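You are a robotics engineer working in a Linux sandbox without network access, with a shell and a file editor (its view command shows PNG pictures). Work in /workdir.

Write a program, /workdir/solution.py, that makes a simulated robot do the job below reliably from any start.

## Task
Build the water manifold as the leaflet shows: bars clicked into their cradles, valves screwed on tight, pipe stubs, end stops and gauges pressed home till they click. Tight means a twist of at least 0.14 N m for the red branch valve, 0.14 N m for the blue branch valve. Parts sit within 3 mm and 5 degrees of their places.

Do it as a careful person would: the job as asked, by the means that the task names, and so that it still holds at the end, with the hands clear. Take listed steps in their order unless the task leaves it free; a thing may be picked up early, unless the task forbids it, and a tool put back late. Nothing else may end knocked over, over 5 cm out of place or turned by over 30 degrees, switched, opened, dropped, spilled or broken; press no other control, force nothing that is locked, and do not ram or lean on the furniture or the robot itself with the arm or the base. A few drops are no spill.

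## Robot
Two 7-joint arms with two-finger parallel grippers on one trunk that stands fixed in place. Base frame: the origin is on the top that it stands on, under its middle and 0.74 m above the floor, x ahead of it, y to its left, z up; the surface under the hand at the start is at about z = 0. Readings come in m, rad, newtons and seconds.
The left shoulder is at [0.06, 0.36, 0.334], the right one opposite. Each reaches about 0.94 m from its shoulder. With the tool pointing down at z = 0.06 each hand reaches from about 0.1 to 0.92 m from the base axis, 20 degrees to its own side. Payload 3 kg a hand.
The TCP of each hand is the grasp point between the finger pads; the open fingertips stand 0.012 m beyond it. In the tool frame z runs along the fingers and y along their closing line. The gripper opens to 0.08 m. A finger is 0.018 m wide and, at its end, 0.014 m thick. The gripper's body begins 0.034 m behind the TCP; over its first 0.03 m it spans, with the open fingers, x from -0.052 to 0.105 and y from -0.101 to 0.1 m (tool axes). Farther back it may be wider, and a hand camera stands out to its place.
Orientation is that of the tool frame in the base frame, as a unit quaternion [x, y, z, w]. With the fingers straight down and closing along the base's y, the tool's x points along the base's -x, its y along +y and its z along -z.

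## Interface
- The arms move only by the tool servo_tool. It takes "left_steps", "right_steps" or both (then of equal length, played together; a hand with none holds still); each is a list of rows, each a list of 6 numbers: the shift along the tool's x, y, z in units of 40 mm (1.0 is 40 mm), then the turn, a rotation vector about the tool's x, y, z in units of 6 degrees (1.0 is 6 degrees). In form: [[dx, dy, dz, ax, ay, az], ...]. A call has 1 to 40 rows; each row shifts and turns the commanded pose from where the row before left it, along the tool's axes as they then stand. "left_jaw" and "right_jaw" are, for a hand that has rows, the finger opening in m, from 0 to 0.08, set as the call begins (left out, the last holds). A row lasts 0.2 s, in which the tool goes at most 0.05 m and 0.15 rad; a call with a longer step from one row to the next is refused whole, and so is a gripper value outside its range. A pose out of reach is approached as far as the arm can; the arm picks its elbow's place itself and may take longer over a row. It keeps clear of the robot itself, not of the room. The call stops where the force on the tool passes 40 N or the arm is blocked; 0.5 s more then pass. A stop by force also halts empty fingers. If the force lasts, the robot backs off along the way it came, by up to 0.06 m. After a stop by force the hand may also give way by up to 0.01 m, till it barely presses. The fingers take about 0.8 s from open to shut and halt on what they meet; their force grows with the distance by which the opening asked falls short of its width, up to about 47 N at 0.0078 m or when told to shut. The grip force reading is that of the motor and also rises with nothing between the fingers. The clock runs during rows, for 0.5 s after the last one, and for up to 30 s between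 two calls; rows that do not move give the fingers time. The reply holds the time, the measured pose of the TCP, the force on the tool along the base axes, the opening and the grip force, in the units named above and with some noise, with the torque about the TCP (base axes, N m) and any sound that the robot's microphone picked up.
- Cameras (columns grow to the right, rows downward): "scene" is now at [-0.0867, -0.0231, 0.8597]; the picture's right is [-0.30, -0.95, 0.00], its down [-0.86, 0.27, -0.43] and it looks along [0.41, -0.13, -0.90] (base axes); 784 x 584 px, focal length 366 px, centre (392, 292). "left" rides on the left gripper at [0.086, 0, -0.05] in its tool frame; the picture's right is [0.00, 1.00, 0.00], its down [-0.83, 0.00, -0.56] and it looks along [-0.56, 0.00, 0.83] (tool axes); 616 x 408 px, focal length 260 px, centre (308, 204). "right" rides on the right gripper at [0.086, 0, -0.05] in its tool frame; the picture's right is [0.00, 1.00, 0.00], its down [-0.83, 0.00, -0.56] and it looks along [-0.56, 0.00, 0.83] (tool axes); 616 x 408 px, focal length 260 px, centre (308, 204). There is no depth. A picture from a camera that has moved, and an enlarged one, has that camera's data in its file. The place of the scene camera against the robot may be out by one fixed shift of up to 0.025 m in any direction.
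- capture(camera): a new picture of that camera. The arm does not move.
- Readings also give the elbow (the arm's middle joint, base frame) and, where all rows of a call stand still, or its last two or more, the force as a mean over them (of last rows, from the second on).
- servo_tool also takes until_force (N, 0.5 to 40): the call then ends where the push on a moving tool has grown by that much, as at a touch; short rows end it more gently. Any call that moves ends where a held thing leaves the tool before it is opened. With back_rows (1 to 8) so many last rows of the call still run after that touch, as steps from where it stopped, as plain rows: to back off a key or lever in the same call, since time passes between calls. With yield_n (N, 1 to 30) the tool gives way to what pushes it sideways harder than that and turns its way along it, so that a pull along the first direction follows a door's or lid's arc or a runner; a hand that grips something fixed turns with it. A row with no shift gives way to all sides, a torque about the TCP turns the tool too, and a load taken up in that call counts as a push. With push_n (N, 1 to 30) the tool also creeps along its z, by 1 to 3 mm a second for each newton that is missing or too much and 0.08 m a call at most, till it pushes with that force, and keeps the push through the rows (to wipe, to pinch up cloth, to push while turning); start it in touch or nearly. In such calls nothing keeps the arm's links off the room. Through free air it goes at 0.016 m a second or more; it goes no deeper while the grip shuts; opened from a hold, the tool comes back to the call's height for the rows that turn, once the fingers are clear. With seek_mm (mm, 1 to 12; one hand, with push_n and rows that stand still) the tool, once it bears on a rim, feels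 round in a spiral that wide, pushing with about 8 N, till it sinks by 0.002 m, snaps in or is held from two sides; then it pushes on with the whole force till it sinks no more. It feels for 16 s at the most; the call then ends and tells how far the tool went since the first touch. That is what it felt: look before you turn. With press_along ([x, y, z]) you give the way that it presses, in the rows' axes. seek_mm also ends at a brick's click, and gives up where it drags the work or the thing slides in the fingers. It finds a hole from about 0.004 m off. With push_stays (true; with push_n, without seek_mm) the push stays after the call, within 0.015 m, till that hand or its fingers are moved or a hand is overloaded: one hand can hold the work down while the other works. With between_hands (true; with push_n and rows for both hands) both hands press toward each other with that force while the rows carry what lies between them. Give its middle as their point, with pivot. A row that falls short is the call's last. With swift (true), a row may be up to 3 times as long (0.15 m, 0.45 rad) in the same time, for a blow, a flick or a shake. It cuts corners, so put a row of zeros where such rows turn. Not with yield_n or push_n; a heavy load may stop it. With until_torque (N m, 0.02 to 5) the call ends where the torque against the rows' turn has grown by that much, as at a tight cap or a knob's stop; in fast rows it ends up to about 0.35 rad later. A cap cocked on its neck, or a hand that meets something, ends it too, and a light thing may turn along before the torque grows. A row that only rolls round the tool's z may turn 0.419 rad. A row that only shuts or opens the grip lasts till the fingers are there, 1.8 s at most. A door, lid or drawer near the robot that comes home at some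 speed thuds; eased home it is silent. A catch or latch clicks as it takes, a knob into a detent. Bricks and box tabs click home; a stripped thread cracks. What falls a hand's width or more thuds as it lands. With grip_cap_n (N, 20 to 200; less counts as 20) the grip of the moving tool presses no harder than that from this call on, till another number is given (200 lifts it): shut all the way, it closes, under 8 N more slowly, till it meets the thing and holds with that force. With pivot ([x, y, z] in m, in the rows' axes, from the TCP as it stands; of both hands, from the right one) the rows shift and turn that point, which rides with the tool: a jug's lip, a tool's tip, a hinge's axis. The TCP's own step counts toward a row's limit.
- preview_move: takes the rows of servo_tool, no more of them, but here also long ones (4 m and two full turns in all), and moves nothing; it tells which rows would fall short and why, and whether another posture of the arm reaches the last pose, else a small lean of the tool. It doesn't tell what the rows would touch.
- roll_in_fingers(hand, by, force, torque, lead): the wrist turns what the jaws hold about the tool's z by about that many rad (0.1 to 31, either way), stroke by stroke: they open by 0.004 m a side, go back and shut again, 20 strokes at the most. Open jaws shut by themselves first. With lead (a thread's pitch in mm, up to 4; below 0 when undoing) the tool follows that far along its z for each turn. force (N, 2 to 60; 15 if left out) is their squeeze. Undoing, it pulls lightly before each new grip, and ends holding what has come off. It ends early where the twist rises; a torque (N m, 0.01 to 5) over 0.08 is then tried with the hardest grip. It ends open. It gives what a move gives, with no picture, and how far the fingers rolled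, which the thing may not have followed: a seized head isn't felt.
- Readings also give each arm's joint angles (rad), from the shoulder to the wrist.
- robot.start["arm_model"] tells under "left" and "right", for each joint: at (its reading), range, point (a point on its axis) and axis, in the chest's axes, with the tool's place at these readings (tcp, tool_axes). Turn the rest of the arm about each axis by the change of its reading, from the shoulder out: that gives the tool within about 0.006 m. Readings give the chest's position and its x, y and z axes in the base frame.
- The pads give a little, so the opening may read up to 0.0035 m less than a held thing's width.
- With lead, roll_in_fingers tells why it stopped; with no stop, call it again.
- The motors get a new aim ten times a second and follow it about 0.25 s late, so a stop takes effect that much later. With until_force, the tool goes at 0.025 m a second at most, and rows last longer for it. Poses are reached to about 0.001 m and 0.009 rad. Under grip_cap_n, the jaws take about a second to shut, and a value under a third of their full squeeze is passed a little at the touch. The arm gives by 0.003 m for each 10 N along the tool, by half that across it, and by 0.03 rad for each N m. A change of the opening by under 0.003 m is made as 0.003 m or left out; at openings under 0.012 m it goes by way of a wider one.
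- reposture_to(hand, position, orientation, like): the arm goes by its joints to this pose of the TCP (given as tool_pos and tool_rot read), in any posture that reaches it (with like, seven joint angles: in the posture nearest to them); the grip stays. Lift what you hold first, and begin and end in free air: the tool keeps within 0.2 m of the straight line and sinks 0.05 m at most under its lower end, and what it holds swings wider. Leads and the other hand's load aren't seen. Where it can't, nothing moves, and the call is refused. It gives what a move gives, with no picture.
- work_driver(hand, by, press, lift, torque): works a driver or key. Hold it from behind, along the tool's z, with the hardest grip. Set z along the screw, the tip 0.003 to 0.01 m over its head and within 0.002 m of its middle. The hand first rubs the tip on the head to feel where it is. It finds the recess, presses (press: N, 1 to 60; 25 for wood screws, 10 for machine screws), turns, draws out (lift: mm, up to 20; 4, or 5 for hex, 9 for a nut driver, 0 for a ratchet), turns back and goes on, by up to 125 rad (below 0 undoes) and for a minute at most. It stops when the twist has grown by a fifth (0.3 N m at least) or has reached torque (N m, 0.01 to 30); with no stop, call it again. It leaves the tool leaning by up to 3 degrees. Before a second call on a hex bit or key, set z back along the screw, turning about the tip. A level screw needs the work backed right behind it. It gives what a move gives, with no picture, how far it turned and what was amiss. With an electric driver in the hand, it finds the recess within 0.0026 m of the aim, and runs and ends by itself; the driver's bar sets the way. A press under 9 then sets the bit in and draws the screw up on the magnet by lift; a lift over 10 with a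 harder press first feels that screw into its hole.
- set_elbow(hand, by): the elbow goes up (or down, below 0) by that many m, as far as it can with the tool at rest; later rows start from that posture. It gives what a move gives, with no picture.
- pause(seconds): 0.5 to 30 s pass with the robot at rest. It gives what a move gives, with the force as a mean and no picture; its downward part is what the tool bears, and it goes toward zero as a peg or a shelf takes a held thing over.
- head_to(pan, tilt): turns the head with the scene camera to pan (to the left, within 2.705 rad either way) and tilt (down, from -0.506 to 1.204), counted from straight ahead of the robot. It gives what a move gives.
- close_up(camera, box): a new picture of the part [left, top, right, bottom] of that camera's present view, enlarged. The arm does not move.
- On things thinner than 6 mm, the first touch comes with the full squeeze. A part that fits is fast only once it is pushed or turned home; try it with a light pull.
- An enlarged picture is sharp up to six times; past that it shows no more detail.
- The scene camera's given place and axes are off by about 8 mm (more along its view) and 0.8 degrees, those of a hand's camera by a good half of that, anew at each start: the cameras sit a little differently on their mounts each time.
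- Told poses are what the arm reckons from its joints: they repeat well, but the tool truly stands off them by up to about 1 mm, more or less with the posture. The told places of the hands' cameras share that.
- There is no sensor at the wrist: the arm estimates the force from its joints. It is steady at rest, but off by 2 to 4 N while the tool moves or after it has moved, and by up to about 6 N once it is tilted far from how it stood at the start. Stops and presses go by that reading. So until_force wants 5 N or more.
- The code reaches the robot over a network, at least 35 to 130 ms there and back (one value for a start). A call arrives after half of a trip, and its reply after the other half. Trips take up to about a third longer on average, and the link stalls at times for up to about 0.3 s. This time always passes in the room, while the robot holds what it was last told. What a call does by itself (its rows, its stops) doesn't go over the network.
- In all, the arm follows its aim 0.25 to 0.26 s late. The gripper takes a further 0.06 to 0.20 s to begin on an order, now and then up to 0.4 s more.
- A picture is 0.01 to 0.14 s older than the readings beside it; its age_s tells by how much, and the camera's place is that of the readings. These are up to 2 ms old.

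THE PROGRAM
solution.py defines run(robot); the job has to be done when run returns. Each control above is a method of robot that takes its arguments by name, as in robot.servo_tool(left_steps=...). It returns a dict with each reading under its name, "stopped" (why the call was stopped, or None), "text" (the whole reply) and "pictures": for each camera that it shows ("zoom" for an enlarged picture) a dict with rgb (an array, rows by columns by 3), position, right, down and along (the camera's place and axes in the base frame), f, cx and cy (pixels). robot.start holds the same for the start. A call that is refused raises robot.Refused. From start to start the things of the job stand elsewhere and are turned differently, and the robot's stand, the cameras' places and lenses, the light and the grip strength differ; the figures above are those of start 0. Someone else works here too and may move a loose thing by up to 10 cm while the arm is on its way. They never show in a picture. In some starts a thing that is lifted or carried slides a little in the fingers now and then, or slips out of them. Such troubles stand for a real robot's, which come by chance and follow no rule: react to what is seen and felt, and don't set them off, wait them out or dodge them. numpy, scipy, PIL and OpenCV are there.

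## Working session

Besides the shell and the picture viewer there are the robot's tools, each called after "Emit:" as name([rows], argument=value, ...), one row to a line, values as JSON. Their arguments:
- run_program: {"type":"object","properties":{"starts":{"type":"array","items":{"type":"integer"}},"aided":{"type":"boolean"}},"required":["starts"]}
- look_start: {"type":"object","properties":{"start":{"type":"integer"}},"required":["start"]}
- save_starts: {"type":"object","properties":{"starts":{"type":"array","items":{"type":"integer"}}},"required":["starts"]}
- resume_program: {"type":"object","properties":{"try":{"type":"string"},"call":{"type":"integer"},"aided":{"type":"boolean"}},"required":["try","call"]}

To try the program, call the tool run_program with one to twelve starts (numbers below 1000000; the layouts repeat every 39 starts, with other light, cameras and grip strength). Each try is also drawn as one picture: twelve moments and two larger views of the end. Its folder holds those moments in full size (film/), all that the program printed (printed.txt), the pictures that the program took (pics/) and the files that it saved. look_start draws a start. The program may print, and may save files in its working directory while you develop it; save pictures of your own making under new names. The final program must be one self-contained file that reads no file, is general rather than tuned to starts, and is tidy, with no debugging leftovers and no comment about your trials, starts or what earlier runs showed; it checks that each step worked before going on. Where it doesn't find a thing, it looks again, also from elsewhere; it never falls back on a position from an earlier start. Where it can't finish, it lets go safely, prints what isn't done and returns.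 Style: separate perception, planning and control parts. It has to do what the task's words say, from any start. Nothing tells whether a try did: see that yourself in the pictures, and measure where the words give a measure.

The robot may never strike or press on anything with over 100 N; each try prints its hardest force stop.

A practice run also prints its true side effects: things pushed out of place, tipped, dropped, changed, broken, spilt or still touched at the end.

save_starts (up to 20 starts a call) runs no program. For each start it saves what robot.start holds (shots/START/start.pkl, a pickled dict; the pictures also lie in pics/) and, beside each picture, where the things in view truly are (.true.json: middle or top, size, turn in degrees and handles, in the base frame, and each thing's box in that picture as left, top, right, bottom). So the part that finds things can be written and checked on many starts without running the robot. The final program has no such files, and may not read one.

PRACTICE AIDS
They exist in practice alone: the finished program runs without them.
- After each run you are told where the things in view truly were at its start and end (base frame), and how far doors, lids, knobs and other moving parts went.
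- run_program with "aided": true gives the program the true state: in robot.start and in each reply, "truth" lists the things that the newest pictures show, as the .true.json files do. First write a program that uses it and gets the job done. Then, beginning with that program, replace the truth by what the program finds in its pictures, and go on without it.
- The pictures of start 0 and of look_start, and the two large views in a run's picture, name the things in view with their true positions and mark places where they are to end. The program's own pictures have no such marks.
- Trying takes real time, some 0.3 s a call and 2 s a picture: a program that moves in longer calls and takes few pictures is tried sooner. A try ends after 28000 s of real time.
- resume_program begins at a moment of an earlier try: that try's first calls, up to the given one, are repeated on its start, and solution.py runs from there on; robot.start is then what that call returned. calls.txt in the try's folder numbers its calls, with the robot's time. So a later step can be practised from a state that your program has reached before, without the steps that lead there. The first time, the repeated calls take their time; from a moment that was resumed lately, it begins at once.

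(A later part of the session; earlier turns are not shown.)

```bash
cd /workdir && cat src/30_scene.py src/40_kin.py src/42_room.py
```

```text
# ======================================================================================
# Perception: what is known of the room
# ======================================================================================

class Camera:
    """A hand camera, with what has been learnt of its pose on the tool and of its colours."""

    def __init__(self, picture, tool):
        axes = Rotation.from_matrix(np.transpose([picture["right"], picture["down"], picture["along"]]))
        self.on_tool, self.cast = inverse(tool) @ frame(axes.as_matrix(), picture["position"]), 0.0

    def view(self, shot):
        view = View(shot.picture, shot.tool @ self.on_tool, self.cast)
        fingers = hand_shape(round(shot.opening / MM)).solids[:4]
        view.mask_robot([carry(shot.tool, finger.corners) for finger in fingers], shot.balls)
        return view

    def calibrate(self, far, near, board):
        """Learns from fine shots of the bench and near shots of the board; gives the views of the former."""
        self.cast = colour_cast([shot.picture for shot in far + near])
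        self.on_tool = fit_to_fingers([shot.picture for shot in far], np.mean([shot.opening for shot in far]), self.on_tool)
        views = [self.view(shot) for shot in far + near]
        self.on_tool = fit_to_board(views, board, self.on_tool)
        return views[:len(far)]

    def overhead(self, place, yaws):
        """Tool poses that hold the camera at a place, looking straight down."""
        return frame(rot(EZ, yaws) @ np.diag([1.0, -1.0, -1.0]), place) @ inverse(self.on_tool)


@dataclass
class Shot:
    """A picture, with the pose and the opening of its hand, and the balls that cover the arms."""
    picture: dict
    tool: np.ndarray
    opening: float
    balls: np.ndarray


class Scene:
    """The things in the room: fixed ones, loose ones, and those mounted on the board."""

    def __init__(self, feet):
        self.fixed = [Thing("mast", ANY, np.eye(4))] + [Thing("arm foot", ANY, frame(p=foot)) for foot in feet]
        self.unseen = [Thing(kind, ANY, np.eye(4)) for kind in ("clutter", "back of the bench")]
        self.board, self.loose, self.mounted = None, [], []
        self.bench = np.array([(-0.06, -0.42), (0.8, 0.42)])

    @property
    def things(self):
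        return self.fixed + self.mounted + self.loose

    def set_board(self, board):
        self.board = board
        self.fixed.append(board)
        self.bench = board.pose[:2, 3] + np.array([(-0.375, -0.675), (0.515, 0.675)])

    def area(self, middle, reach):
        """The part of the bench round a place, or all of it."""
        return self.bench if middle is None else np.clip(middle[:2] + np.array([[-reach], [reach]]), *self.bench)

    def update(self, views, middle=None, reach=0.0, held=()):
        """Brings the loose things, or those round one place, up to date with new pictures."""
        def known():
            return self.things + list(held)

        def in_sight(thing):
            usable = [view for view in views if view.true_to_colour(thing)]
            return within(thing.middle, self.area(middle, reach)) and agreement(thing, usable, known())[2] > 0.4
        stubs = [t for t in self.loose if t.racked]
        former = [t for t in self.loose if not t.racked and in_sight(t)]
        self.loose = [t for t in self.loose if t not in former + stubs]
        area = self.area(middle, reach + 0.12)
        self.loose += discover(views, [("rack", WOOD)], known() + stubs, area, [t for t in former if t.kind == "rack"])
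        stubs = [stub for rack in self.loose if rack.kind == "rack" for stub in stubs_in(rack, views, known(), stubs)]
        former = [t for t in former if t.kind != "rack"]
        self.loose += [stub for colour in ROWS for stub in told_by_length(stubs, colour, views, known() + former)]
        self.loose += discover(views, list(PARTS), known(), area, former)

    def confirm(self, thing, views):
        """Fits one loose thing to new pictures, and tells whether they bear it out."""
        support = fit_on_bench(thing, views, self.things)
        if support > 0.35 and not any(view.true_to_colour(thing) for view in views):
            return True
        return merit(thing, views, self.things, 0.25) > 0

    def add_strays(self, views, middle=None, reach=0.0):
        """Seeks the missing parts on top of the other things."""
        for kind, colour in self.missing():
            stray = find_stray(kind, colour, views, self.things, self.area(middle, reach))
            self.loose += [stray] if stray else []

    def missing(self):
        return PARTS - Counter((t.kind, t.colour) for t in self.things)

    def on_board(self, thing):
        return self.board.shape.distance(carry(inverse(self.board.pose), [(*thing.middle[:2], BOARD_TOP / 2)]))[0] < 0


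# ======================================================================================
# Planning: the arms
# ======================================================================================

def angle_about(axis, u, v):
    """The turn about the axis that brings u to v."""
    dot = (u * v).sum(-1) - (u @ axis) * (v @ axis)
    return np.arctan2(np.cross(u, v) @ axis, dot)


def two_turns(a, b, u, v, side):
    """Angles with rot(a) rot(b) u = v for crossing axes, and whether they exist."""
    c = a @ b
    alpha = (c * (u @ b) - v @ a) / (c * c - 1)
    beta = (c * (v @ a) - u @ b) / (c * c - 1)
    rest = ((u * u).sum(-1) - alpha ** 2 - beta ** 2 - 2 * alpha * beta * c) / (1 - c * c)
    gamma = side * np.sqrt(np.maximum(rest, 0))
    z = alpha[..., None] * a + beta[..., None] * b + gamma[..., None] * np.cross(a, b)
    return angle_about(a, z, v), angle_about(b, u, z), rest > 0


# Balls that cover the right arm standing straight up: link, place from the shoulder, radius (mm).
# The left arm is its mirror image.
ARM_BALLS = np.array([
    (0, 0, -75, 0, 60), (0, 0, -30, 0, 60), (0, 0, -30, -60, 58), (0, 0, 0, -120, 58),
    (1, 0, 30, 0, 60), (1, 0, 75, 0, 60), (1, 0, 30, 60, 58), (1, 0, 0, 120, 58), (1, 0, 0, 170, 58),
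    (2, 0, 0, 220, 60), (2, 35, 25, 272, 60), (2, 82, 60, 316, 56), (2, 82, 20, 316, 56),
    (3, 82, -20, 316, 56), (3, 82, -60, 316, 56), (3, 35, -25, 360, 60), (3, 0, 0, 385, 62), (3, 0, 0, 430, 60),
    (4, 0, 0, 475, 60), (4, 0, 45, 520, 52), (4, 0, 80, 570, 40), (4, 0, 90, 615, 40), (4, 0, 90, 655, 42),
    (4, 0, 85, 700, 54), (4, 0, 45, 700, 54),
    (5, 0, -8, 700, 56), (5, 45, 0, 705, 56), (5, 88, 0, 735, 52), (5, 88, 0, 690, 50)])
# Balls in the tool's frame: the last link, then the hand, which only the other arm takes for balls.
WRIST_BALLS = np.array([(0, 0, -160, 48), (0, 0, -130, 48), (0, -68, -126, 27), (0, 72, -118, 14)])
HAND_BALLS = np.array([(0, y, -70, 50) for y in (-70, 0, 70)] + [(85, 0, -70, 32), (0, 35, -10, 32), (0, -35, -10, 32)])
UPRIGHT = np.array([0, 0, 0, 0, 0, np.pi, 0])
# Postures that are out of the other arm's way; in each, the shoulder bulges to another side.
PARKS = np.array([(-0.9, -0.9, 0.0, 2.5, 0.0, 1.5, 0.0), (-2.55, -0.5, 0.0, 2.15, 0.0, 1.4, 0.0)])


class Arm:
    """Kinematics of one arm, from the model that the robot gives."""

    def __init__(self, start, hand):
        model = start["arm_model"][hand]
        chest = frame(np.array(start["chest axes"]).T, start["chest position"])
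        self.hand, self.side = hand, 1 if hand == "left" else -1
        self.rest = np.array(model["at"])
        self.low, self.high = np.array(model["range"]).T
        self.points = carry(chest, model["point"])
        self.axes = unit(np.array(model["axis"]) @ chest[:3, :3].T)
        axes = Rotation.from_matrix(np.array(model["tool_axes"]).T).as_matrix()
        self.tool = chest @ frame(axes, model["tcp"])
        self.shoulder = self.points[0]
        self.foot = self.shoulder * (1, 1, 0)
        upright, on_tool = self.links(UPRIGHT), np.concatenate([WRIST_BALLS, HAND_BALLS]) * MM
        mirror = (1, -self.side, 1)
        self.ball_links = np.r_[ARM_BALLS[:, 0], np.full(len(on_tool), 6)]
        self.ball_radii = np.r_[ARM_BALLS[:, 4] * MM, on_tool[:, 3]]
        places = self.shoulder + ARM_BALLS[:, 1:4] * mirror * MM
        self.ball_places = np.r_[[carry(inverse(upright[link]), p) for link, p in zip(ARM_BALLS[:, 0], places)],
                                 carry(self.tool, on_tool[:, :3] * mirror)]

    def links(self, q):
        """How each of the seven links stands moved from the model's posture."""
        q = np.asarray(q, float)
        T, out = np.eye(4), []
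        for i in range(7):
            T = T @ spin(self.axes[i], q[..., i] - self.rest[i], self.points[i])
            out.append(T)
        return out

    def tool_pose(self, q):
        return self.links(q)[-1] @ self.tool

    def balls(self, q):
        """Middles and radii of the balls that cover the arm."""
        middles = [carry(T, self.ball_places[self.ball_links == k]) for k, T in enumerate(self.links(q))]
        middles = np.concatenate(middles, -2)
        return np.concatenate([middles, np.broadcast_to(self.ball_radii[:, None], middles[..., :1].shape)], -1)

    def follow(self, q, poses):
        """Postures near a stack of given ones for nearby tool poses, and whether they reach them."""
        for _ in range(4):
            links = self.links(q)
            tool = links[-1] @ self.tool
            miss = np.c_[poses[:, :3, 3] - tool[:, :3, 3],
                         0.3 * rotvec(poses[:, :3, :3] @ np.swapaxes(tool[:, :3, :3], 1, 2))]
            axes = np.stack([T[:, :3, :3] @ a for T, a in zip(links, self.axes)], 1)
            points = np.stack([carry(T, p) for T, p in zip(links, self.points)], 1)
            Jt = np.concatenate([np.cross(axes, tool[:, None, :3, 3] - points), 0.3 * axes], -1)
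            free = np.clip(np.minimum(q - self.low, self.high - q) / 0.15, 0.02, 1)[..., None] * Jt
            step = (free @ np.linalg.solve(np.swapaxes(Jt, 1, 2) @ free + 1e-5 * np.eye(6), miss[..., None]))[..., 0]
            q = np.clip(q + step.clip(-0.3, 0.3), self.low, self.high)
        return q, np.linalg.norm(miss, axis=1) < 0.5 * MM

    def postures(self, poses, last_joint=None):
        """All postures for a stack of tool poses, the last joint sampled: (pose index, q)."""
        a, p = self.axes, self.points
        shoulder, wrist = p[0], p[4]
        if last_joint is None:
            last_joint = np.linspace(self.low[6] + 0.05, self.high[6] - 0.05, 48)
        t7 = np.broadcast_to(last_joint - self.rest[6], (len(poses), np.shape(last_joint)[-1]))
        G = (poses @ inverse(self.tool))[:, None] @ spin(a[6], -t7, p[6])
        index = np.repeat(np.arange(len(poses)), t7.shape[1])
        G, t7 = G.reshape(-1, 4, 4), t7.ravel()
        u, v = wrist - p[3], shoulder - p[3]
        ru, rv = np.linalg.norm(np.cross(u, a[3])), np.linalg.norm(np.cross(v, a[3]))
        span = ((carry(G, wrist) - shoulder) ** 2).sum(-1) - ((u - v) @ a[3]) ** 2
        cosine = (ru ** 2 + rv ** 2 - span) / (2 * ru * rv)
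        t4 = angle_about(a[3], u, v) - np.arccos(np.clip(cosine, -1, 1))
        t4 = self.within_range(t4, 3)
        keep = (np.abs(cosine) < 1) & (t4 + self.rest[3] < self.high[3])
        index, G, t4, t7 = index[keep], G[keep], t4[keep], t7[keep]
        seen_from_forearm = carry(spin(a[3], -t4, p[3]), shoulder) - wrist
        seen_from_hand = carry(inverse(G), shoulder) - wrist
        found = []
        for wrist_side in (1, -1):
            t5, t6, real = two_turns(a[4], a[5], seen_from_hand, seen_from_forearm, wrist_side)
            R = G[:, :3, :3] @ rot(a[5], -t6) @ rot(a[4], -t5) @ rot(a[3], -t4)
            for shoulder_side in (1, -1):
                t1, t2, _ = two_turns(a[0], a[1], a[2], R @ a[2], shoulder_side)
                t3 = angle_about(a[2], a[3], rot(a[1], -t2) @ rot(a[0], -t1) @ R @ a[3])
                t = self.within_range(np.stack([t1, t2, t3, t4, t5, t6, t7], -1), slice(None))
                ok = real & (t + self.rest < self.high).all(-1)
                found.append((index[ok], t[ok] + self.rest))
        return np.concatenate([f[0] for f in found]), np.concatenate([f[1] for f in found])

    def within_range(self, turn, joint):
        floor = self.low[joint] - self.rest[joint]
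        return (turn - floor) % (2 * np.pi) + floor

    def margin(self, q):
        return np.minimum(q - self.low, self.high - q).min(-1)

    def strain(self, q):
        """How awkward postures are: near joint ends, stretched, or with the elbow swung round."""
        room = np.minimum(q - self.low, self.high - q)
        near_ends = (np.maximum(1 - room / (0.4, 0.3, 0.4, 0.2, 0.4, 0.3, 0.5), 0) ** 2).sum(-1)
        stretched = np.maximum(1 - q[..., 3], 0) ** 2
        return 3 * near_ends + 8 * stretched + 0.35 * q[..., 2] ** 2 + 0.25 * q[..., 4] ** 2


# ======================================================================================
# Planning: free ways for an arm
# ======================================================================================

AMPLE = 30 * MM  # more clearance than this is not worked out
LINK_MARGIN = 12 * MM  # the links keep this much farther off than the hand
SELF_MARGIN = 22 * MM  # the robot keeps this far from itself
ROUND_FOOT = Shape([rod(ANY, 99, 0, 250)], 8 * MM)  # and lets no hand this near to an arm's foot


@dataclass
class Load:
    """What a hand is like on a way: its opening, and the thing in it with its pose in the tool's frame."""
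    opening: float
    thing: Thing = None
    hold: np.ndarray = None

    def shape(self):
        return hand_shape(round(self.opening / MM))

    def points(self):
        points = self.thing.shape.points
        return carry(self.hold, points[::1 + len(points) // 300])


def apart(links, tools, load, theirs):
    """Room that an arm's links, hand and load have from other balls of the robot, less the margins."""
    spans = np.linalg.norm(links[:, :, None, :3] - theirs[:, None, :, :3], axis=-1)
    free = (spans - links[:, :, None, 3] - theirs[:, None, :, 3]).min((1, 2)) - SELF_MARGIN
    middles = ((theirs[..., :3] - tools[:, None, :3, 3]) @ tools[:, :3, :3]).reshape(-1, 3)
    distance = load.shape.distance(middles) - SELF_MARGIN
    if load.thing:
        distance = np.minimum(distance, load.thing.shape.distance(carry(inverse(load.hold), middles)) - LINK_MARGIN)
    return np.minimum(free, (distance.reshape(len(tools), -1) - theirs[..., 3]).min(1))


class Room:
    """What one arm has to keep clear of; the other arm may stand in any of several postures."""

    def __init__(self, arm, things, other_balls, bench):
        self.arm, self.other_balls, self.bench = arm, other_balls, bench
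        self.points = np.concatenate([t.points for t in things])
        self.tree = KDTree(self.points)
        self.hand_points = np.concatenate([self.points] + [ROUND_FOOT.points + arm.foot * (1, side, 1) for side in (1, -1)])

    def hand_clearance(self, tools, load):
        """Room between the hand and the things, and between the hand and the bench, for each pose."""
        corners = carry(tools, load.shape.corners)
        low, high = corners.min(1) - AMPLE, corners.max(1) + AMPLE
        points = self.hand_points[((self.hand_points > low.min(0)) & (self.hand_points < high.max(0))).all(1)]
        free = np.full(len(tools), AMPLE)
        for k, T in enumerate(tools):
            near = points[((points > low[k]) & (points < high[k])).all(1)]
            near = (near - T[:3, 3]) @ T[:3, :3]
            near = near[(np.abs(near - load.shape.middle) < np.ptp(load.shape.corners, axis=0) / 2 + AMPLE).all(1)]
            if len(near):
                free[k] = min(AMPLE, load.shape.distance(near).min())
        return free, corners[..., 2].min(1)

    def nearest(self, points, limit=AMPLE):
        return np.minimum(self.tree.query(points, distance_upper_bound=limit)[0], limit)

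    def link_clearance(self, q, load):
        """Room round the links, and between the hand and the robot, less the margins."""
        balls, tools = self.arm.balls(q), self.arm.tool_pose(q)
        links = balls[:, :-len(HAND_BALLS)]
        far = links[:, self.arm.ball_links[:links.shape[1]] >= 2]
        free = (self.nearest(far[..., :3], 0.11) - far[..., 3]).min(1)
        (_, y0), (x1, y1) = self.bench
        outer = balls[:, self.arm.ball_links >= 2]
        x, y, z, r = np.moveaxis(outer, -1, 0)
        beside = np.maximum(np.minimum(y1 + 0.1 - y, y - y0 + 0.1), np.minimum(z - 0.35, y - y0 + 0.33))
        free = np.minimum.reduce([free, (np.minimum(x1 + 0.02 - x, beside) - r).min(1), (far[..., 2] - far[..., 3]).min(1)])
        from_other = np.full(len(q), -np.inf)
        for theirs in self.other_balls:
            near = from_other < AMPLE
            if near.any():
                from_other[near] = np.maximum(from_other[near], apart(links[near], tools[near], load, theirs[None]))
        from_trunk = apart(links[:, len(ARM_BALLS) - 6:], tools, load, balls[:, self.arm.ball_links <= 1])
        return np.minimum.reduce([free - LINK_MARGIN, from_other, from_trunk])

    def clearance(self, q, load):
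        tools = self.arm.tool_pose(q)
        free = [*self.hand_clearance(tools, load), self.link_clearance(q, load)]
        if load.thing:
            points = carry(tools, load.points)
            free += [self.nearest(points).min(1) - 2 * MM, points[..., 2].min(1)]
        return np.minimum.reduce(free)


class Router:
    """Finds a way in joint space that keeps well clear, save near its two ends."""
    WANTED = 24 * MM

    def __init__(self, room, load, start, goal):
        self.room, self.arm, self.load, self.start, self.goal = room, room.arm, load, start, goal
        ends = np.array([start, goal])
        self.end_tools = self.arm.tool_pose(ends)
        self.end_free = room.clearance(ends, load) - 2 * MM
        self.most_tilt = max(np.arccos(-self.end_tools[:, 2, 2].clip(-1, 1)).max() + 0.3, 1.2)
        self.known = {}

    def steps(self, a, b):
        n = int(np.abs(b - a) @ (0.7, 0.7, 0.5, 0.5, 0.25, 0.25, 0.13) / 0.016) + 2
        return a + np.linspace(0, 1, n)[:, None] * (b - a)

    def free(self, a, b):
        key = a.tobytes() + b.tobytes()
            q = self.steps(a, b)
            self.known[key] = self.all_free(q[len(q) // 2 % 5::5]) and self.all_free(q)

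    def all_free(self, q):
        tools = self.arm.tool_pose(q)
        from_ends = np.linalg.norm(tools[:, None, :3, 3] - self.end_tools[:, :3, 3], axis=-1)
        wanted = np.minimum((self.end_free + 0.15 * np.maximum(from_ends - 0.05, 0)).min(1), self.WANTED)
        if self.load.thing:
            over_bench = within(tools[:, :3, 3], self.room.bench)
            if not over_bench.all() or np.arccos(-tools[:, 2, 2].clip(-1, 1)).max() > self.most_tilt:
                return False
        return bool((self.room.clearance(q, self.load) >= wanted).all())

    def ladder(self, q):
        """A posture, and the same with the tool raised ever higher."""
        rungs, tool = [q], self.arm.tool_pose(q)
        for height in (0.04, 0.08, 0.13, 0.19, 0.26):
            rungs.append(self.arm.follow(rungs[-1][None], raised(tool, height)[None])[0][0])
            if not self.free(rungs[-2], rungs[-1]):
                return rungs[:-1]
        return rungs

    def route(self):
        """Postures from the start to the goal, or None."""
        if self.free(self.start, self.goal):
            return [self.start, self.goal]
        up, down = self.ladder(self.start), self.ladder(self.goal)
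        pairs = sorted(itertools.product(range(len(up)), range(len(down))), key=lambda p: sum(p) + max(p))
        for i, j in pairs:
            if self.free(up[i], down[j]):
                return self.shorten(up[:i + 1] + down[j::-1])
        for i, j in pairs[::3]:
            middle = (up[i] + down[j]) / 2
            for q2, q4 in ((0.0, 2.3), (-0.4, 2.3), (-0.6, 2.0)):
                via = np.array([middle[0], q2, 0, q4, 0, np.pi - q4 - q2, middle[6]])
                if self.free(up[i], via) and self.free(via, down[j]):
                    return self.shorten(up[:i + 1] + [via] + down[j::-1])
        return self.grow(up, down)

    def grow(self, up, down):
        """Grows a random tree from each end till the two meet."""
        random = np.random.default_rng(0)
        trees = [[ladder[:k + 1] for k in range(len(ladder))] for ladder in (up, down)]
        for k in range(500):
            ours, theirs = trees[k % 2], trees[1 - k % 2]
            share = random.random(7)
            aim = share * self.start + (1 - share) * self.goal + random.normal(0, 0.6, 7)
            aim = aim.clip(self.arm.low + 0.05, self.arm.high - 0.05)
            path = min(ours, key=lambda p: np.linalg.norm(p[-1] - aim))
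            q = path[-1] + (aim - path[-1]) * min(1, random.uniform(0.2, 1) / np.linalg.norm(aim - path[-1]))
            if self.free(path[-1], q):
                ours.append(path + [q])
                other = min(theirs, key=lambda p: np.linalg.norm(p[-1] - q))
                if self.free(q, other[-1]):
                    whole = ours[-1] + other[::-1]
                    return self.shorten(whole[::-1] if k % 2 else whole)
        return None

    def shorten(self, path):
        short, k = [path[0]], 0
        while k < len(path) - 1:
            k = next(j for j in range(len(path) - 1, k, -1) if j == k + 1 or self.free(path[k], path[j]))
            short.append(path[k])
        return short
```

```bash
cd /workdir && cat src/44_station.py src/46_grasp.py
```

```text
# ======================================================================================
# Planning: where a hand can work
# ======================================================================================

@dataclass
class Station:
    """A tool pose to work at, the posture there, and the one from which the hand comes straight down."""
    hand: str
    tool: np.ndarray
    lift: float
    low: np.ndarray
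    posture: np.ndarray
    cost: float

    @property
    def hover(self):
        return raised(self.tool, self.lift)


def crowding(room, tools, load, lift, least=1.4 * MM):
    """What it costs to bring the hand down to these poses past the things; inf where it can't."""
    cost = np.zeros(len(tools))
    for height in np.r_[0, np.arange(0.02, lift + 0.019, 0.02)]:
        ok = np.flatnonzero(np.isfinite(cost))
        if len(ok):
            free, over_bench = room.hand_clearance(raised(tools[ok], height), load)
            tight = np.where((free > least) & (over_bench > 1.2 * MM), 5 * np.exp(-(free - 2 * MM) / (4 * MM)), np.inf)
            cost[ok] = np.maximum(cost[ok], tight)
    return cost


def stations(room, tools, load, lift, now):
    """The best station for each tool pose, or None; `now` is the arm's present posture."""
    arm, best = room.arm, [None] * len(tools)
    costs = crowding(room, tools, load, lift)
    usable = np.flatnonzero(np.isfinite(costs))
    if not len(usable):
        return best
    index, q = arm.postures(tools[usable])
    keep = arm.margin(q) > 0.03
    index, q = usable[index[keep]], q[keep]
    travel = 0.03 * ((q - now) ** 2 @ (2, 2, 2, 1, 1, 1, 0.3))
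    order = np.lexsort((arm.strain(q) + travel, index))
    index, q, travel = index[order], q[order], travel[order]
    rank = np.arange(len(index)) - np.searchsorted(index, index)
    for first, last in ((0, 2), (2, 8), (8, 32)):
        chosen = np.flatnonzero((rank >= first) & (rank < last) & np.array([b is None for b in best])[index])
        posture, worst = q[chosen], np.zeros(len(chosen))
        for height in np.linspace(0, lift, int(lift / 0.03) + 2):
            if not len(chosen):
                break
            posture, reached = arm.follow(posture, raised(tools[index[chosen]], height))
            free = room.link_clearance(posture, load)
            worst = np.maximum(worst, arm.strain(posture) + 3 * np.exp(-np.maximum(free, 0) / (10 * MM)))
            ok = reached & (arm.margin(posture) > 0.02) & (free > 0)
            chosen, posture, worst = chosen[ok], posture[ok], worst[ok]
        for k, low, high, cost in zip(index[chosen], q[chosen], posture, worst + travel[chosen] + costs[index[chosen]]):
            if best[k] is None or cost < best[k].cost:
                best[k] = Station(arm.hand, tools[k], lift, low, high, cost)
    return best


def cheapest(options):
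    return min((o for o in options if o is not None), key=lambda o: o.cost, default=None)


# ======================================================================================
# Planning: ways to take hold
# ======================================================================================

# How high on a part's axis the TCP lies when it takes the part from above, and the width there.
TOP_GRIPS = {"bar": (41.5 * MM, 20 * MM), "valve": (57 * MM, 24.5 * MM), "short stub": (60 * MM, 16 * MM),
             "long stub": (90 * MM, 16 * MM), "end stop": (18 * MM, 24.8 * MM), "gauge": (33 * MM, 42 * MM)}
LEANS = np.array([0, 15, -15, 30, -30, 45]) * DEG
RIGHTING_LEANS = np.array([44, 39, 48, -28, -23, -31]) * DEG
TIP_GAP = 2.2 * MM  # the fingertips keep this far above what a thing rests on
WIDE_OPEN = 80 * MM


@dataclass
class Grasp:
    """A tool pose in which a hand takes a thing as it rests."""
    tool: np.ndarray
    width: float
    cost: float
    lifts: bool = True  # if not, it is only good for sliding the thing
    slack: float = 13 * MM  # how much wider than the thing the fingers open
    hold: np.ndarray = None  # the thing's pose in the tool's frame, once the pads have squared it

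    @property
    def opening(self):
        return min(self.width + self.slack, WIDE_OPEN)


def standing(thing):
    return bool(thing.axis[2] > 0.9)


def lean_of(tools):
    return np.arccos(np.clip(-tools[..., 2, 2], -1, 1))


def finger_reach(lean):
    """How far the fingertips of a leaning hand stand below its TCP, and beside it."""
    c, s = np.cos(lean), abs(np.sin(lean))
    return 12 * MM * c + 9 * MM * s, 12 * MM * s + 9 * MM * c


def grasp_at(place, floor, yaw, lean, width, cost):
    """A grasp with the hand leant toward the yaw (which lifts its camera) and its fingertips above a floor."""
    height = max(place[2], floor + finger_reach(lean)[0] + TIP_GAP)
    return Grasp(frame(pointing_down(yaw) @ rot(EY, lean), (*place[:2], height)), width, cost)


def grasps_from_above(thing, floor):
    """Grasps of the upper end of a thing that stands on either end."""
    height, width = TOP_GRIPS[thing.kind]
    leans, cost = LEANS, 0.0
    if thing.kind == "bar":
        floor, cost = floor + BAR_TOP - 0.5 * MM, 3.0
    elif not standing(thing):
        height, width = 5 * MM, 30 * MM if thing.kind == "valve" else 24.8 * MM
        leans = np.r_[LEANS, 50 * DEG, 58 * DEG]
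    place, front = carry(thing.pose, height * EZ), heading(thing.pose[:3, 0]) * (thing.kind == "valve")
    askew = 4 * (thing.kind == "valve") * (np.cos(6 * ALL_ROUND) < 0.5)  # a valve only sits true if held by its flats
    return [grasp_at(place, floor, front + yaw, lean, width, cost + extra + 5 * abs(lean))
            for lean in leans for yaw, extra in zip(ALL_ROUND, askew)]


def grasps_across(thing, floor, place, width, direction, cost):
    """Grasps whose fingers close square to a direction."""
    return [grasp_at(carry(thing.pose, place), floor, heading(direction) + turn, lean, width, cost + 5 * abs(lean))
            for turn in (0, np.pi) for lean in LEANS]


def righting_grasps(thing, floor):
    """Grasps of a lying thing's top end, leant so that a quarter turn of the hand stands it up."""
    height, width = TOP_GRIPS[thing.kind]
    found = []
    for lean in RIGHTING_LEANS:
        beside = finger_reach(lean)[1]
        along = {"bar": BAR_TOP + 2 * MM + beside, "valve": 45.8 * MM + beside, "end stop": 22 * MM}.get(thing.kind, height)
        found.append(grasp_at(carry(thing.pose, along * EZ), floor, heading(thing.axis) + np.pi * (lean < 0), lean,
                              width, 4 * abs(lean - (44 if lean > 0 else -28) * DEG) + (lean < 0)))
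    return found


def bar_grasps(bar, floor):
    found = grasps_from_above(bar, floor) if standing(bar) else righting_grasps(bar, floor)
    for x in np.array([0, 20, -20, 40, -40, 55, -55, 80, -80, 103, -103]) * MM:
        from_stud = abs((x + STUD_PITCH / 2) % STUD_PITCH - STUD_PITCH / 2)
        width = STUD_TOP if from_stud < 12 * MM and not standing(bar) else BAR_TOP
        place = (x, 0, 18 * MM if standing(bar) else width / 2)
        if standing(bar) or not 5 * MM < from_stud < 22 * MM:
            for grasp in grasps_across(bar, floor, place, width, bar.pose[:3, 0], min(abs(x) / 0.028, 2.5) ** 2):
                grasp.lifts = abs(x) < 0.06
                found.append(grasp)
    return found


def lying_grasps(thing, floor):
    height, width = TOP_GRIPS[thing.kind]
    length = thing.shape.corners[:, 2].max()
    found = righting_grasps(thing, floor)
    place = (0, 0, height if thing.kind in ("valve", "gauge") else length / 2)
    found += grasps_across(thing, floor, place, width, thing.axis, 1)
    if thing.kind == "valve":
        found += grasps_across(thing, floor, (0, 0, 1.5 * MM), 31 * MM, thing.axis, 2)
        if abs(thing.pose[2, 0]) < 0.3:
            found += grasps_across(thing, floor, (5.6 * MM, 0, 28 * MM), 37 * MM, thing.axis, 1)
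    sideways = np.cross(thing.axis, EZ)
    for aside in (0, 4 * MM, -4 * MM) if length < 72 * MM else ():
        place = length / 2 * EZ + aside * sideways @ thing.pose[:3, :3]
        found += grasps_across(thing, floor, place, length, sideways, 1.5 + 200 * abs(aside))
    return found


def cramped_grasps(grasp, floor):
    """A grasp leant and turned a little, with the fingers less wide open, for where there's hardly any room."""
    for lean, turn in itertools.product(np.array([0, 7, -7]) * DEG, np.array([0, 10, -10]) * DEG):
        tool = spin(EZ, turn, grasp.tool[:3, 3]) @ grasp.tool @ spin(EY, lean)
        rise = floor + TIP_GAP + finger_reach(lean_of(tool))[0] - tool[2, 3]
        yield replace(grasp, tool=raised(tool, max(rise, 0)), slack=9 * MM, cost=grasp.cost + 1 + 4 * abs(turn))


def grasps(thing, cramped=False):
    """All the ways to take a thing, whatever stands round it."""
    ways = bar_grasps if thing.kind == "bar" else grasps_from_above if abs(thing.axis[2]) > 0.8 else lying_grasps
    floor = thing.points[:, 2].min()
    found = ways(thing, floor)
    if cramped:
        found = [variant for grasp in found for variant in cramped_grasps(grasp, floor)]
    for grasp in found:
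        hold = inverse(grasp.tool) @ thing.pose
        axis = hold[:3, 2]
        grasp.hold = turn_onto(axis, axis * (EY if abs(axis[1]) > 0.7 else 1 - EY)) @ hold
    return found
```

```bash
cd /workdir && cat src/48_plan.py
```

```text
# ======================================================================================
# Planning: the leaflet's steps, and the moves that take a part to its place
# ======================================================================================

# How far each part's lower end lies under the rim of what it goes on, when it is home.
DEPTHS = {"bar": 15.5 * MM, "valve": STUD_TOP - BAR_TOP, "short stub": 20 * MM, "long stub": 20 * MM,
          "end stop": 19.5 * MM, "gauge": 19.5 * MM}
PICK_LIFT = 0.07
# Where a bar may be pressed, the best first: on a stud or between two.
BAR_SPOTS = [(x * MM, y * MM, BAR_TOP if x % 80 else STUD_TOP) for x, y in
             ((0, 0), (40, 8), (40, -8), (-40, 8), (-40, -8), (80, 0), (-80, 0))]


@dataclass(eq=False)
class Place:
    """Where a part belongs, on which other place, and how far that step has got."""
    part: Thing
    base: "Place" = None
    clicks: int = 0  # the count of clicks at which the part is home
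    turns: float = 0.0  # how far it has been screwed
    tight: bool = False
    done: bool = False

    @property
    def bar(self):
        return self.base.bar if self.base else self.part

    @property
    def goals(self):
        """The poses that are as good as the part's own."""
        turns = {"bar": (0, np.pi), "valve": (0,)}.get(self.part.kind, ALL_ROUND)
        return self.part.pose @ spin(EZ, np.array(turns))


def leaflet_steps(board):
    """The places in the leaflet's order; the long stubs go at opposite ends of the two rows."""
    places = []

    def add(kind, colour, pose, base):
        places.append(Place(Thing(kind, colour, pose), base))
        return places[-1]
    for colour, x in reversed(ROWS.items()):
        bar = add("bar", colour, board.pose @ shift(x, 0, CRADLE_FLOOR) @ spin(EZ, np.pi / 2), None)
        for k in (-1, 0, 1):
            valve = add("valve", colour, bar.part.pose @ shift(k * STUD_PITCH, 0, BAR_TOP) @ spin(EZ, np.pi / 2), bar)
            kind = "long stub" if k == (1 if colour == RED else -1) else "short stub"
            stub = add(kind, colour, valve.part.pose @ shift(z=VALVE_TOP - DEPTHS[kind]), valve)
            cap = ("gauge", WHITE) if kind == "long stub" else ("end stop", BRASS)
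            add(*cap, stub.part.pose @ shift(z=LENGTHS[kind] - DEPTHS[cap[0]]), stub)
    return sorted(places, key=lambda p: list(DEPTHS).index(p.part.kind))


@dataclass
class Move:
    """One hand takes a thing and leaves it in a new pose; `way` is "mount", "carry" or "slide"."""
    thing: Thing
    grasp: Grasp
    pick: Station
    drop: Station
    way: str

    def __post_init__(self):
        self.hand = self.pick.hand
        self.target = self.drop.tool @ self.grasp.hold
        self.cost = self.grasp.cost + self.pick.cost + self.drop.cost


def unreadiness(pose):
    """How many quarter turns it takes to stand a thing up."""
    return int(pose[2, 2] < 0.8) + int(pose[2, 2] < -0.8)


def difference(thing, a, b):
    """How unlike two poses of a thing are; 1 stands for about 8 cm or 80 degrees."""
    angle = np.arccos(np.clip(a[:3, 2] @ b[:3, 2], -1, 1)) if thing.kind in ROUND else gap(a, b)[1]
    return 12 * np.linalg.norm(carry(a, thing.shape.middle) - carry(b, thing.shape.middle)) + 0.7 * angle


def varied(moves, count=3):
    """The best few of some moves that differ in where or how they leave a thing, and don't leave it as it is."""
    found = []
    for move in sorted(moves, key=lambda m: m.cost):
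        if len(found) < count and difference(move.thing, move.target, move.thing.pose) > 0.5 and all(
                difference(move.thing, move.target, m.target) > 1 for m in found):
            found.append(move)
    return found


def rested(thing, grasp, righted):
    """The tool pose that sets a thing down on the origin, turned toward upright or as it was; None if none does."""
    thing = Thing(thing.kind, thing.colour, grasp.tool @ grasp.hold)
    if not righted:
        turn = turn_onto(thing.pose[:3, :3] @ at_rest(thing.kind, thing.pose, 0)[2, :3], EZ)
    elif thing.axis[2] < -0.8:
        turn = spin(grasp.tool[:3, 1], -80 * DEG * np.sign(grasp.tool[2, 0]))
    else:
        turn = turn_onto(thing.axis, EZ)
    closing = (turn @ grasp.tool)[:3, 1]
    if abs(closing[2]) > 0.1:
        if righted:
            return None
        turn = turn_onto(closing, closing * (1 - EZ)) @ turn  # the thing rolls into its rest by itself
    turn = spin(EZ, -heading((turn @ grasp.tool)[:3, 1])) @ turn
    tool, bottom = turn @ grasp.tool, carry(turn, thing.points)[:, 2].min()
    fall = max(bottom + TIP_GAP - carry(tool, Load(grasp.opening).shape.corners)[:, 2].min(), 0)
    stands = thing.kind != "end stop" and not unreadiness(turn @ thing.pose)
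    if fall > (1 if stands else 6) * MM or lean_of(tool) > 70 * DEG:
        return None
    return shift(*-carry(turn, thing.middle)[:2], fall - bottom) @ tool


class Workspace:
    """What one hand can do with one thing among the others."""

    def __init__(self, planner, hand, thing, others, cramped=False):
        self.planner, self.hand, self.thing, self.others, self.cramped = planner, hand, thing, others, cramped
        self.room = planner.room(hand, others)

    def picks(self):
        """The grasps that the hand can get to, with their stations, the best first."""
        room, found = self.planner.room(self.hand, self.others + [self.thing]), []
        ways = sorted(grasps(self.thing, self.cramped), key=lambda g: g.width)
        for opening, group in itertools.groupby(ways, lambda g: g.opening):
            group = list(group)
            found += zip(group, self.planner.stations(room, [g.tool for g in group], opening, PICK_LIFT))
        return sorted((p for p in found if p[1]), key=lambda p: p[0].cost + p[1].cost)

    def moves(self, options, lift, way):
        """Moves for a list of options, each a grasp, its station, the tool pose to end in, and a cost."""
        found = []
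        for opening in {option[0].opening for option in options}:
            group = [option for option in options if option[0].opening == opening]
            drops = self.planner.stations(self.room, [option[2] for option in group], opening, lift)
            for (grasp, pick, _, cost), drop in zip(group, drops):
                if drop:
                    drop.cost += cost
                    found.append(Move(self.thing, grasp, pick, drop, way))
        return found

    def mountings(self, place, most_lean):
        picks = [(grasp, pick) for grasp, pick in self.picks if grasp.lifts]
        if self.thing.kind in ROUND:  # of the grasps that hold it alike, the best will do
            holds = [tuple(grasp.hold[:3, 2:].round(3).ravel()) for grasp, _ in picks]
            picks = [picks[k] for k, hold in enumerate(holds) if holds.index(hold) == k]
        options = [(grasp, pick, tool, 5 * lean_of(tool)) for grasp, pick in picks for tool in place.goals @ inverse(grasp.hold)
                   if lean_of(tool) < most_lean and abs(tool[2, 1]) < 0.1]
        batches = (self.moves(options[k:k + 72], DEPTHS[self.thing.kind] + 0.03, "mount") for k in range(0, 288, 72))
        return sorted(next(filter(None, batches), []), key=lambda m: m.cost)[:2]

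    def spots(self, fitters, count=8):
        """Open places in easy reach of this arm and of one that goes on from there, with their costs."""
        def stretch(arm):
            return ((np.linalg.norm(grid - arm.foot[:2], axis=1) - 0.45) / 0.2) ** 2
        scene = self.planner.scene
        grid = np.stack(np.meshgrid(*(np.arange(a, b, 0.02) for a, b in zip(*scene.bench))), -1).reshape(-1, 2)
        grid = grid[within(grid, scene.bench, 0.09) & (grid[:, 0] > 0.17)]
        free = KDTree(self.room.points[:, :2]).query(grid)[0]
        cost = 4 * np.exp(-(free - 0.04) / 0.04) + np.linalg.norm(grid - self.thing.middle[:2], axis=1)
        cost += stretch(self.room.arm) + np.min([stretch(arm) for arm in fitters or [self.room.arm]], axis=0)
        cost[free < 0.04] = np.inf
        found = []
        while len(found) < count and np.isfinite(cost.min()):
            found.append((np.r_[grid[cost.argmin()], 0], cost.min()))
            cost[np.linalg.norm(grid - found[-1][0][:2], axis=1) < 0.09] = np.inf
        if self.thing.kind == "bar" and fitters:
            found += [(carry(scene.board.pose, (0, y, BOARD_TOP)), 2.0) for y in (0, 0.04, -0.04)]
        return found

    def set_downs(self, righted, fitters):
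        rests = [(grasp, pick, rested(self.thing, grasp, righted)) for grasp, pick in self.picks if grasp.lifts]
        rests = [(*r, 15 * max(lean_of(r[2]) - 56 * DEG, 0)) for r in rests if r[2] is not None]
        options, spots = [], self.spots(fitters) if rests else []
        for grasp, pick, rest, steep in sorted(rests, key=lambda r: r[0].cost + r[1].cost + r[3])[:4]:
            points = Load(grasp.opening, self.thing, grasp.hold).points
            for (spot, cost), yaw in itertools.product(spots, ALL_ROUND[::2]):
                tool = shift(*spot) @ spin(EZ, yaw) @ rest
                placed = carry(tool, points)
                free = self.room.nearest(placed[placed[:, 2] > spot[2] * 2.2], 0.06).min()
                if free > 0.012 and within(placed, self.room.bench, 0.04).all():
                    options.append((grasp, pick, tool, steep + cost + 2 * np.exp(-(free - 0.012) / 0.015)))
        return varied(self.moves(options, 0.05, "carry"))

    def slides(self):
        """Moves that pull the thing along the bench into the open."""
        options, arm = [], self.room.arm
        for grasp, pick in self.picks[:2]:
            load = Load(grasp.width, self.thing, grasp.hold)
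            steps = np.array([(d * flat(a), turn) for d in (0.05, 0.1, 0.16) for a in ALL_ROUND[::2]
                              for turn in (0, 0.5, -0.5)], dtype=object)
            offsets, turns = np.stack(steps[:, 0]), steps[:, 1].astype(float)
            q, ok = np.tile(pick.low, (len(steps), 1)), np.ones(len(steps), bool)
            least = min(self.room.nearest(self.thing.points).min() - 1 * MM, 6 * MM)
            for share in np.linspace(0, 1, 13)[1:]:
                tools = frame(p=share * offsets) @ spin(EZ, share * turns, grasp.tool[:3, 3]) @ grasp.tool
                q, reached = arm.follow(q, tools)
                points = carry(tools, load.points)
                free = self.room.nearest(points).min(1)
                ok &= reached & (arm.margin(q) > 0.02) & (self.room.link_clearance(q, load) > 0) & (free > least)
                ok &= (self.room.hand_clearance(tools, load)[0] > 2 * MM) & within(points, self.room.bench, 0.02).all(1)
            options += [(grasp, pick, tool, 4 * np.exp(-room / 0.015)) for tool, room in zip(tools[ok], free[ok])]
        return varied(self.moves(options, 0.05, "slide"), 4)

    def passable(self, move):
        """Whether the thing can be taken from the one station to the other."""
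        load = Load(move.grasp.width, move.thing, move.grasp.hold)
        return move.way == "slide" or Router(self.room, load, move.pick.posture, move.drop.posture).route() is not None


class Planner:
    """Chooses the next move from what is known of the room."""

    def __init__(self, arms, scene, posture_of):
        self.arms, self.scene, self.posture_of = arms, scene, posture_of
        self.shunned = []  # stations that did not work out

    def room(self, hand, things):
        return Room(self.arms[hand], things, self.arms[other(hand)].balls(PARKS), self.scene.bench)

    def stations(self, room, tools, opening, lift):
        """Stations for some tool poses; those near ones that did not work out cost more, and in the end drop out."""
        def marked(station):
            gaps = [gap(station.tool, bad.tool) for bad in self.shunned if bad.hand == station.hand]
            failures = sum(distance < 0.03 and angle < 0.5 for distance, angle in gaps)
            return replace(station, cost=station.cost + 3 * failures) if failures < 4 else None
        found = stations(room, np.array(tools).reshape(-1, 4, 4), Load(opening), lift, self.posture_of(room.arm.hand))
        return [station and marked(station) for station in found]

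    def over(self, point, others, opening, tilt=np.eye(4), lift=0.05):
        """For each hand, its stations all round a point: straight down at it, or tilted from there."""
        tools = frame(pointing_down(ALL_ROUND), point) @ tilt
        return {hand: list(filter(None, self.stations(self.room(hand, others), tools, opening, lift))) for hand in HANDS}

    def pressing_station(self, part):
        """A station where the tips of the shut fingers bear on a mounted part; None if there is none."""
        spots, best = BAR_SPOTS if part.kind == "bar" else [part.shape.corners[:, 2].max() * EZ], None
        for spot, lean in itertools.product(spots, np.array([0, 20, 40, 50]) * DEG):
            extra = 50 * abs(spot[0]) + 3 * lean
            if best is None or extra < best.cost:
                on_tips = spin(EY, lean) @ shift(9 * MM * (lean > 0), 0, -12 * MM)
                found = self.over(carry(part.pose, spot), without(self.scene.things, part), 0.0, on_tips)
                best = cheapest([best] + [replace(s, cost=s.cost + extra) for s in itertools.chain(*found.values())])
        return best

    def free_roll(self, station, opening):
        """How far a hand can roll back and on at a station, by its last joint alone."""
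        room, load = self.room(station.hand, self.scene.things), Load(opening)
        arm, rolls = room.arm, np.arange(-60, 61) * 5 * DEG
        q = station.low + np.outer(rolls, np.eye(7)[6] * (arm.axes[6] @ arm.tool[:3, 2]))
        clear = (q[:, 6] > arm.low[6] + 0.15) & (q[:, 6] < arm.high[6] - 0.15)
        clear[clear] = room.link_clearance(q[clear], load) > 0
        clear[clear] = np.isfinite(crowding(room, station.tool @ spin(EZ, rolls[clear]), load, station.lift))
        back, on = (np.argmin(np.r_[side, False]) for side in (clear[59::-1], clear[61:]))
        return rolls[60 - back], rolls[60 + on]

    def turning_station(self, point, opening):
        """A station over a point where a hand has room to roll, with that room; None if there is none."""
        for lift in (0.05, 0.025):
            found = self.over(point, self.scene.things, opening, lift=lift).values()
            options = [(s, *self.free_roll(s, opening)) for own in found for s in sorted(own, key=lambda s: s.cost)[:9:2]]
            options = [(station, back, on) for station, back, on in options if on - back > 79 * DEG]
            if options:
                return min(options, key=lambda o: o[0].cost + 10 / (o[2] - o[1]))
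        return None

    def fitters(self, place, others):
        """The arms that can work at a place."""
        point = carry(place.part.pose, TOP_GRIPS[place.part.kind][0] * EZ)
        found = [self.over(point, others, 0.04, spin(EY, lean * DEG)) for lean in (0, 30)]
        return [self.arms[hand] for hand in HANDS if max(len(f[hand]) for f in found) > 3]

    def plan(self, thing, place, others, spare, patience=None, cramped=False):
        """The first move of a thing's way to its place, with up to `spare` moves that only shift it.

        Without a place, the thing is just put out of the way.
        """
        spaces = {hand: Workspace(self, hand, thing, others, cramped) for hand in HANDS}
        patience = patience or itertools.repeat(True, 24)

        def leads_on(move, left):
            rest = at_rest(thing.kind, move.target, max(carry(move.target, thing.shape.corners)[:, 2].min(), 0))
            return next(patience, False) and self.plan(Thing(thing.kind, thing.colour, rest), place, others, left, patience)

        def first(moves_of, left=None):
            for move in sorted((m for space in spaces.values() for m in moves_of(space)), key=lambda m: m.cost):
                if spaces[move.hand].passable(move) and (left is None or not place or leads_on(move, left)):
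                    return move
            return None
        heavy = thing.kind in ("bar", "valve")
        move = place and first(lambda space: space.mountings(place, (31 if heavy else 63) * DEG))
        if move or (standing(thing) and not spare):
            return move
        fitters = self.fitters(place, others) if place else []
        if not standing(thing) and thing.kind not in LENGTHS:
            move = first(lambda space: space.set_downs(True, fitters), spare)
        if not move and place and thing.kind == "bar":
            move = first(lambda space: space.mountings(place, 63 * DEG))
        if not move and spare:
            move = first(lambda space: space.set_downs(False, fitters), spare - 1) or first(Workspace.slides, spare - 1)
        return move

    def next_move(self, place):
        """A move for the handiest part of the right kind, else one that clears a neighbour away."""
        parts = [t for t in self.scene.loose if (t.kind, t.colour) == (place.part.kind, place.part.colour)]
        parts.sort(key=lambda t: (not self.scene.on_board(t), unreadiness(t.pose), np.linalg.norm(t.middle - place.part.middle)))
        neighbours = [t for t in self.scene.loose if t.kind != "rack" and not t.racked and t not in parts and any(
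            np.linalg.norm(t.middle - part.middle) < 0.06 + part.shape.radius + t.shape.radius for part in parts)]
        strays = list(filter(self.scene.on_board, parts))
        tries = [(t, place, spare) for group in (strays, parts[len(strays):]) for spare in (0, 1, 2) for t in group]
        return self.first_of(tries + [(t, None, 1) for t in parts + neighbours])

    def first_of(self, tries):
        """The first move that any of some tries (thing, place, spare moves) leads to; cramped grasps come last."""
        moves = (self.plan(thing, place, without(self.scene.things, thing), spare, cramped=cramped)
                 for cramped in (False, True) for thing, place, spare in tries)
        return next(filter(None, moves), None)

    def hemmed_in(self, places):
        """The loose parts by the board that the manifold will keep the hands from, once it has grown."""
        board, order = self.scene.board, list(DEPTHS)
        for thing in [t for t in self.scene.loose if t.kind in ("valve", "end stop", "gauge")]:
            if board.shape.distance(carry(inverse(board.pose), thing.points)).min() < 0.09:
                built = self.scene.fixed + [p.part for p in places if order.index(p.part.kind) <= order.index(thing.kind)]
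                if not any(g.cost + s.cost < 8 for hand in HANDS for g, s in Workspace(self, hand, thing, built).picks):
                    yield thing
```

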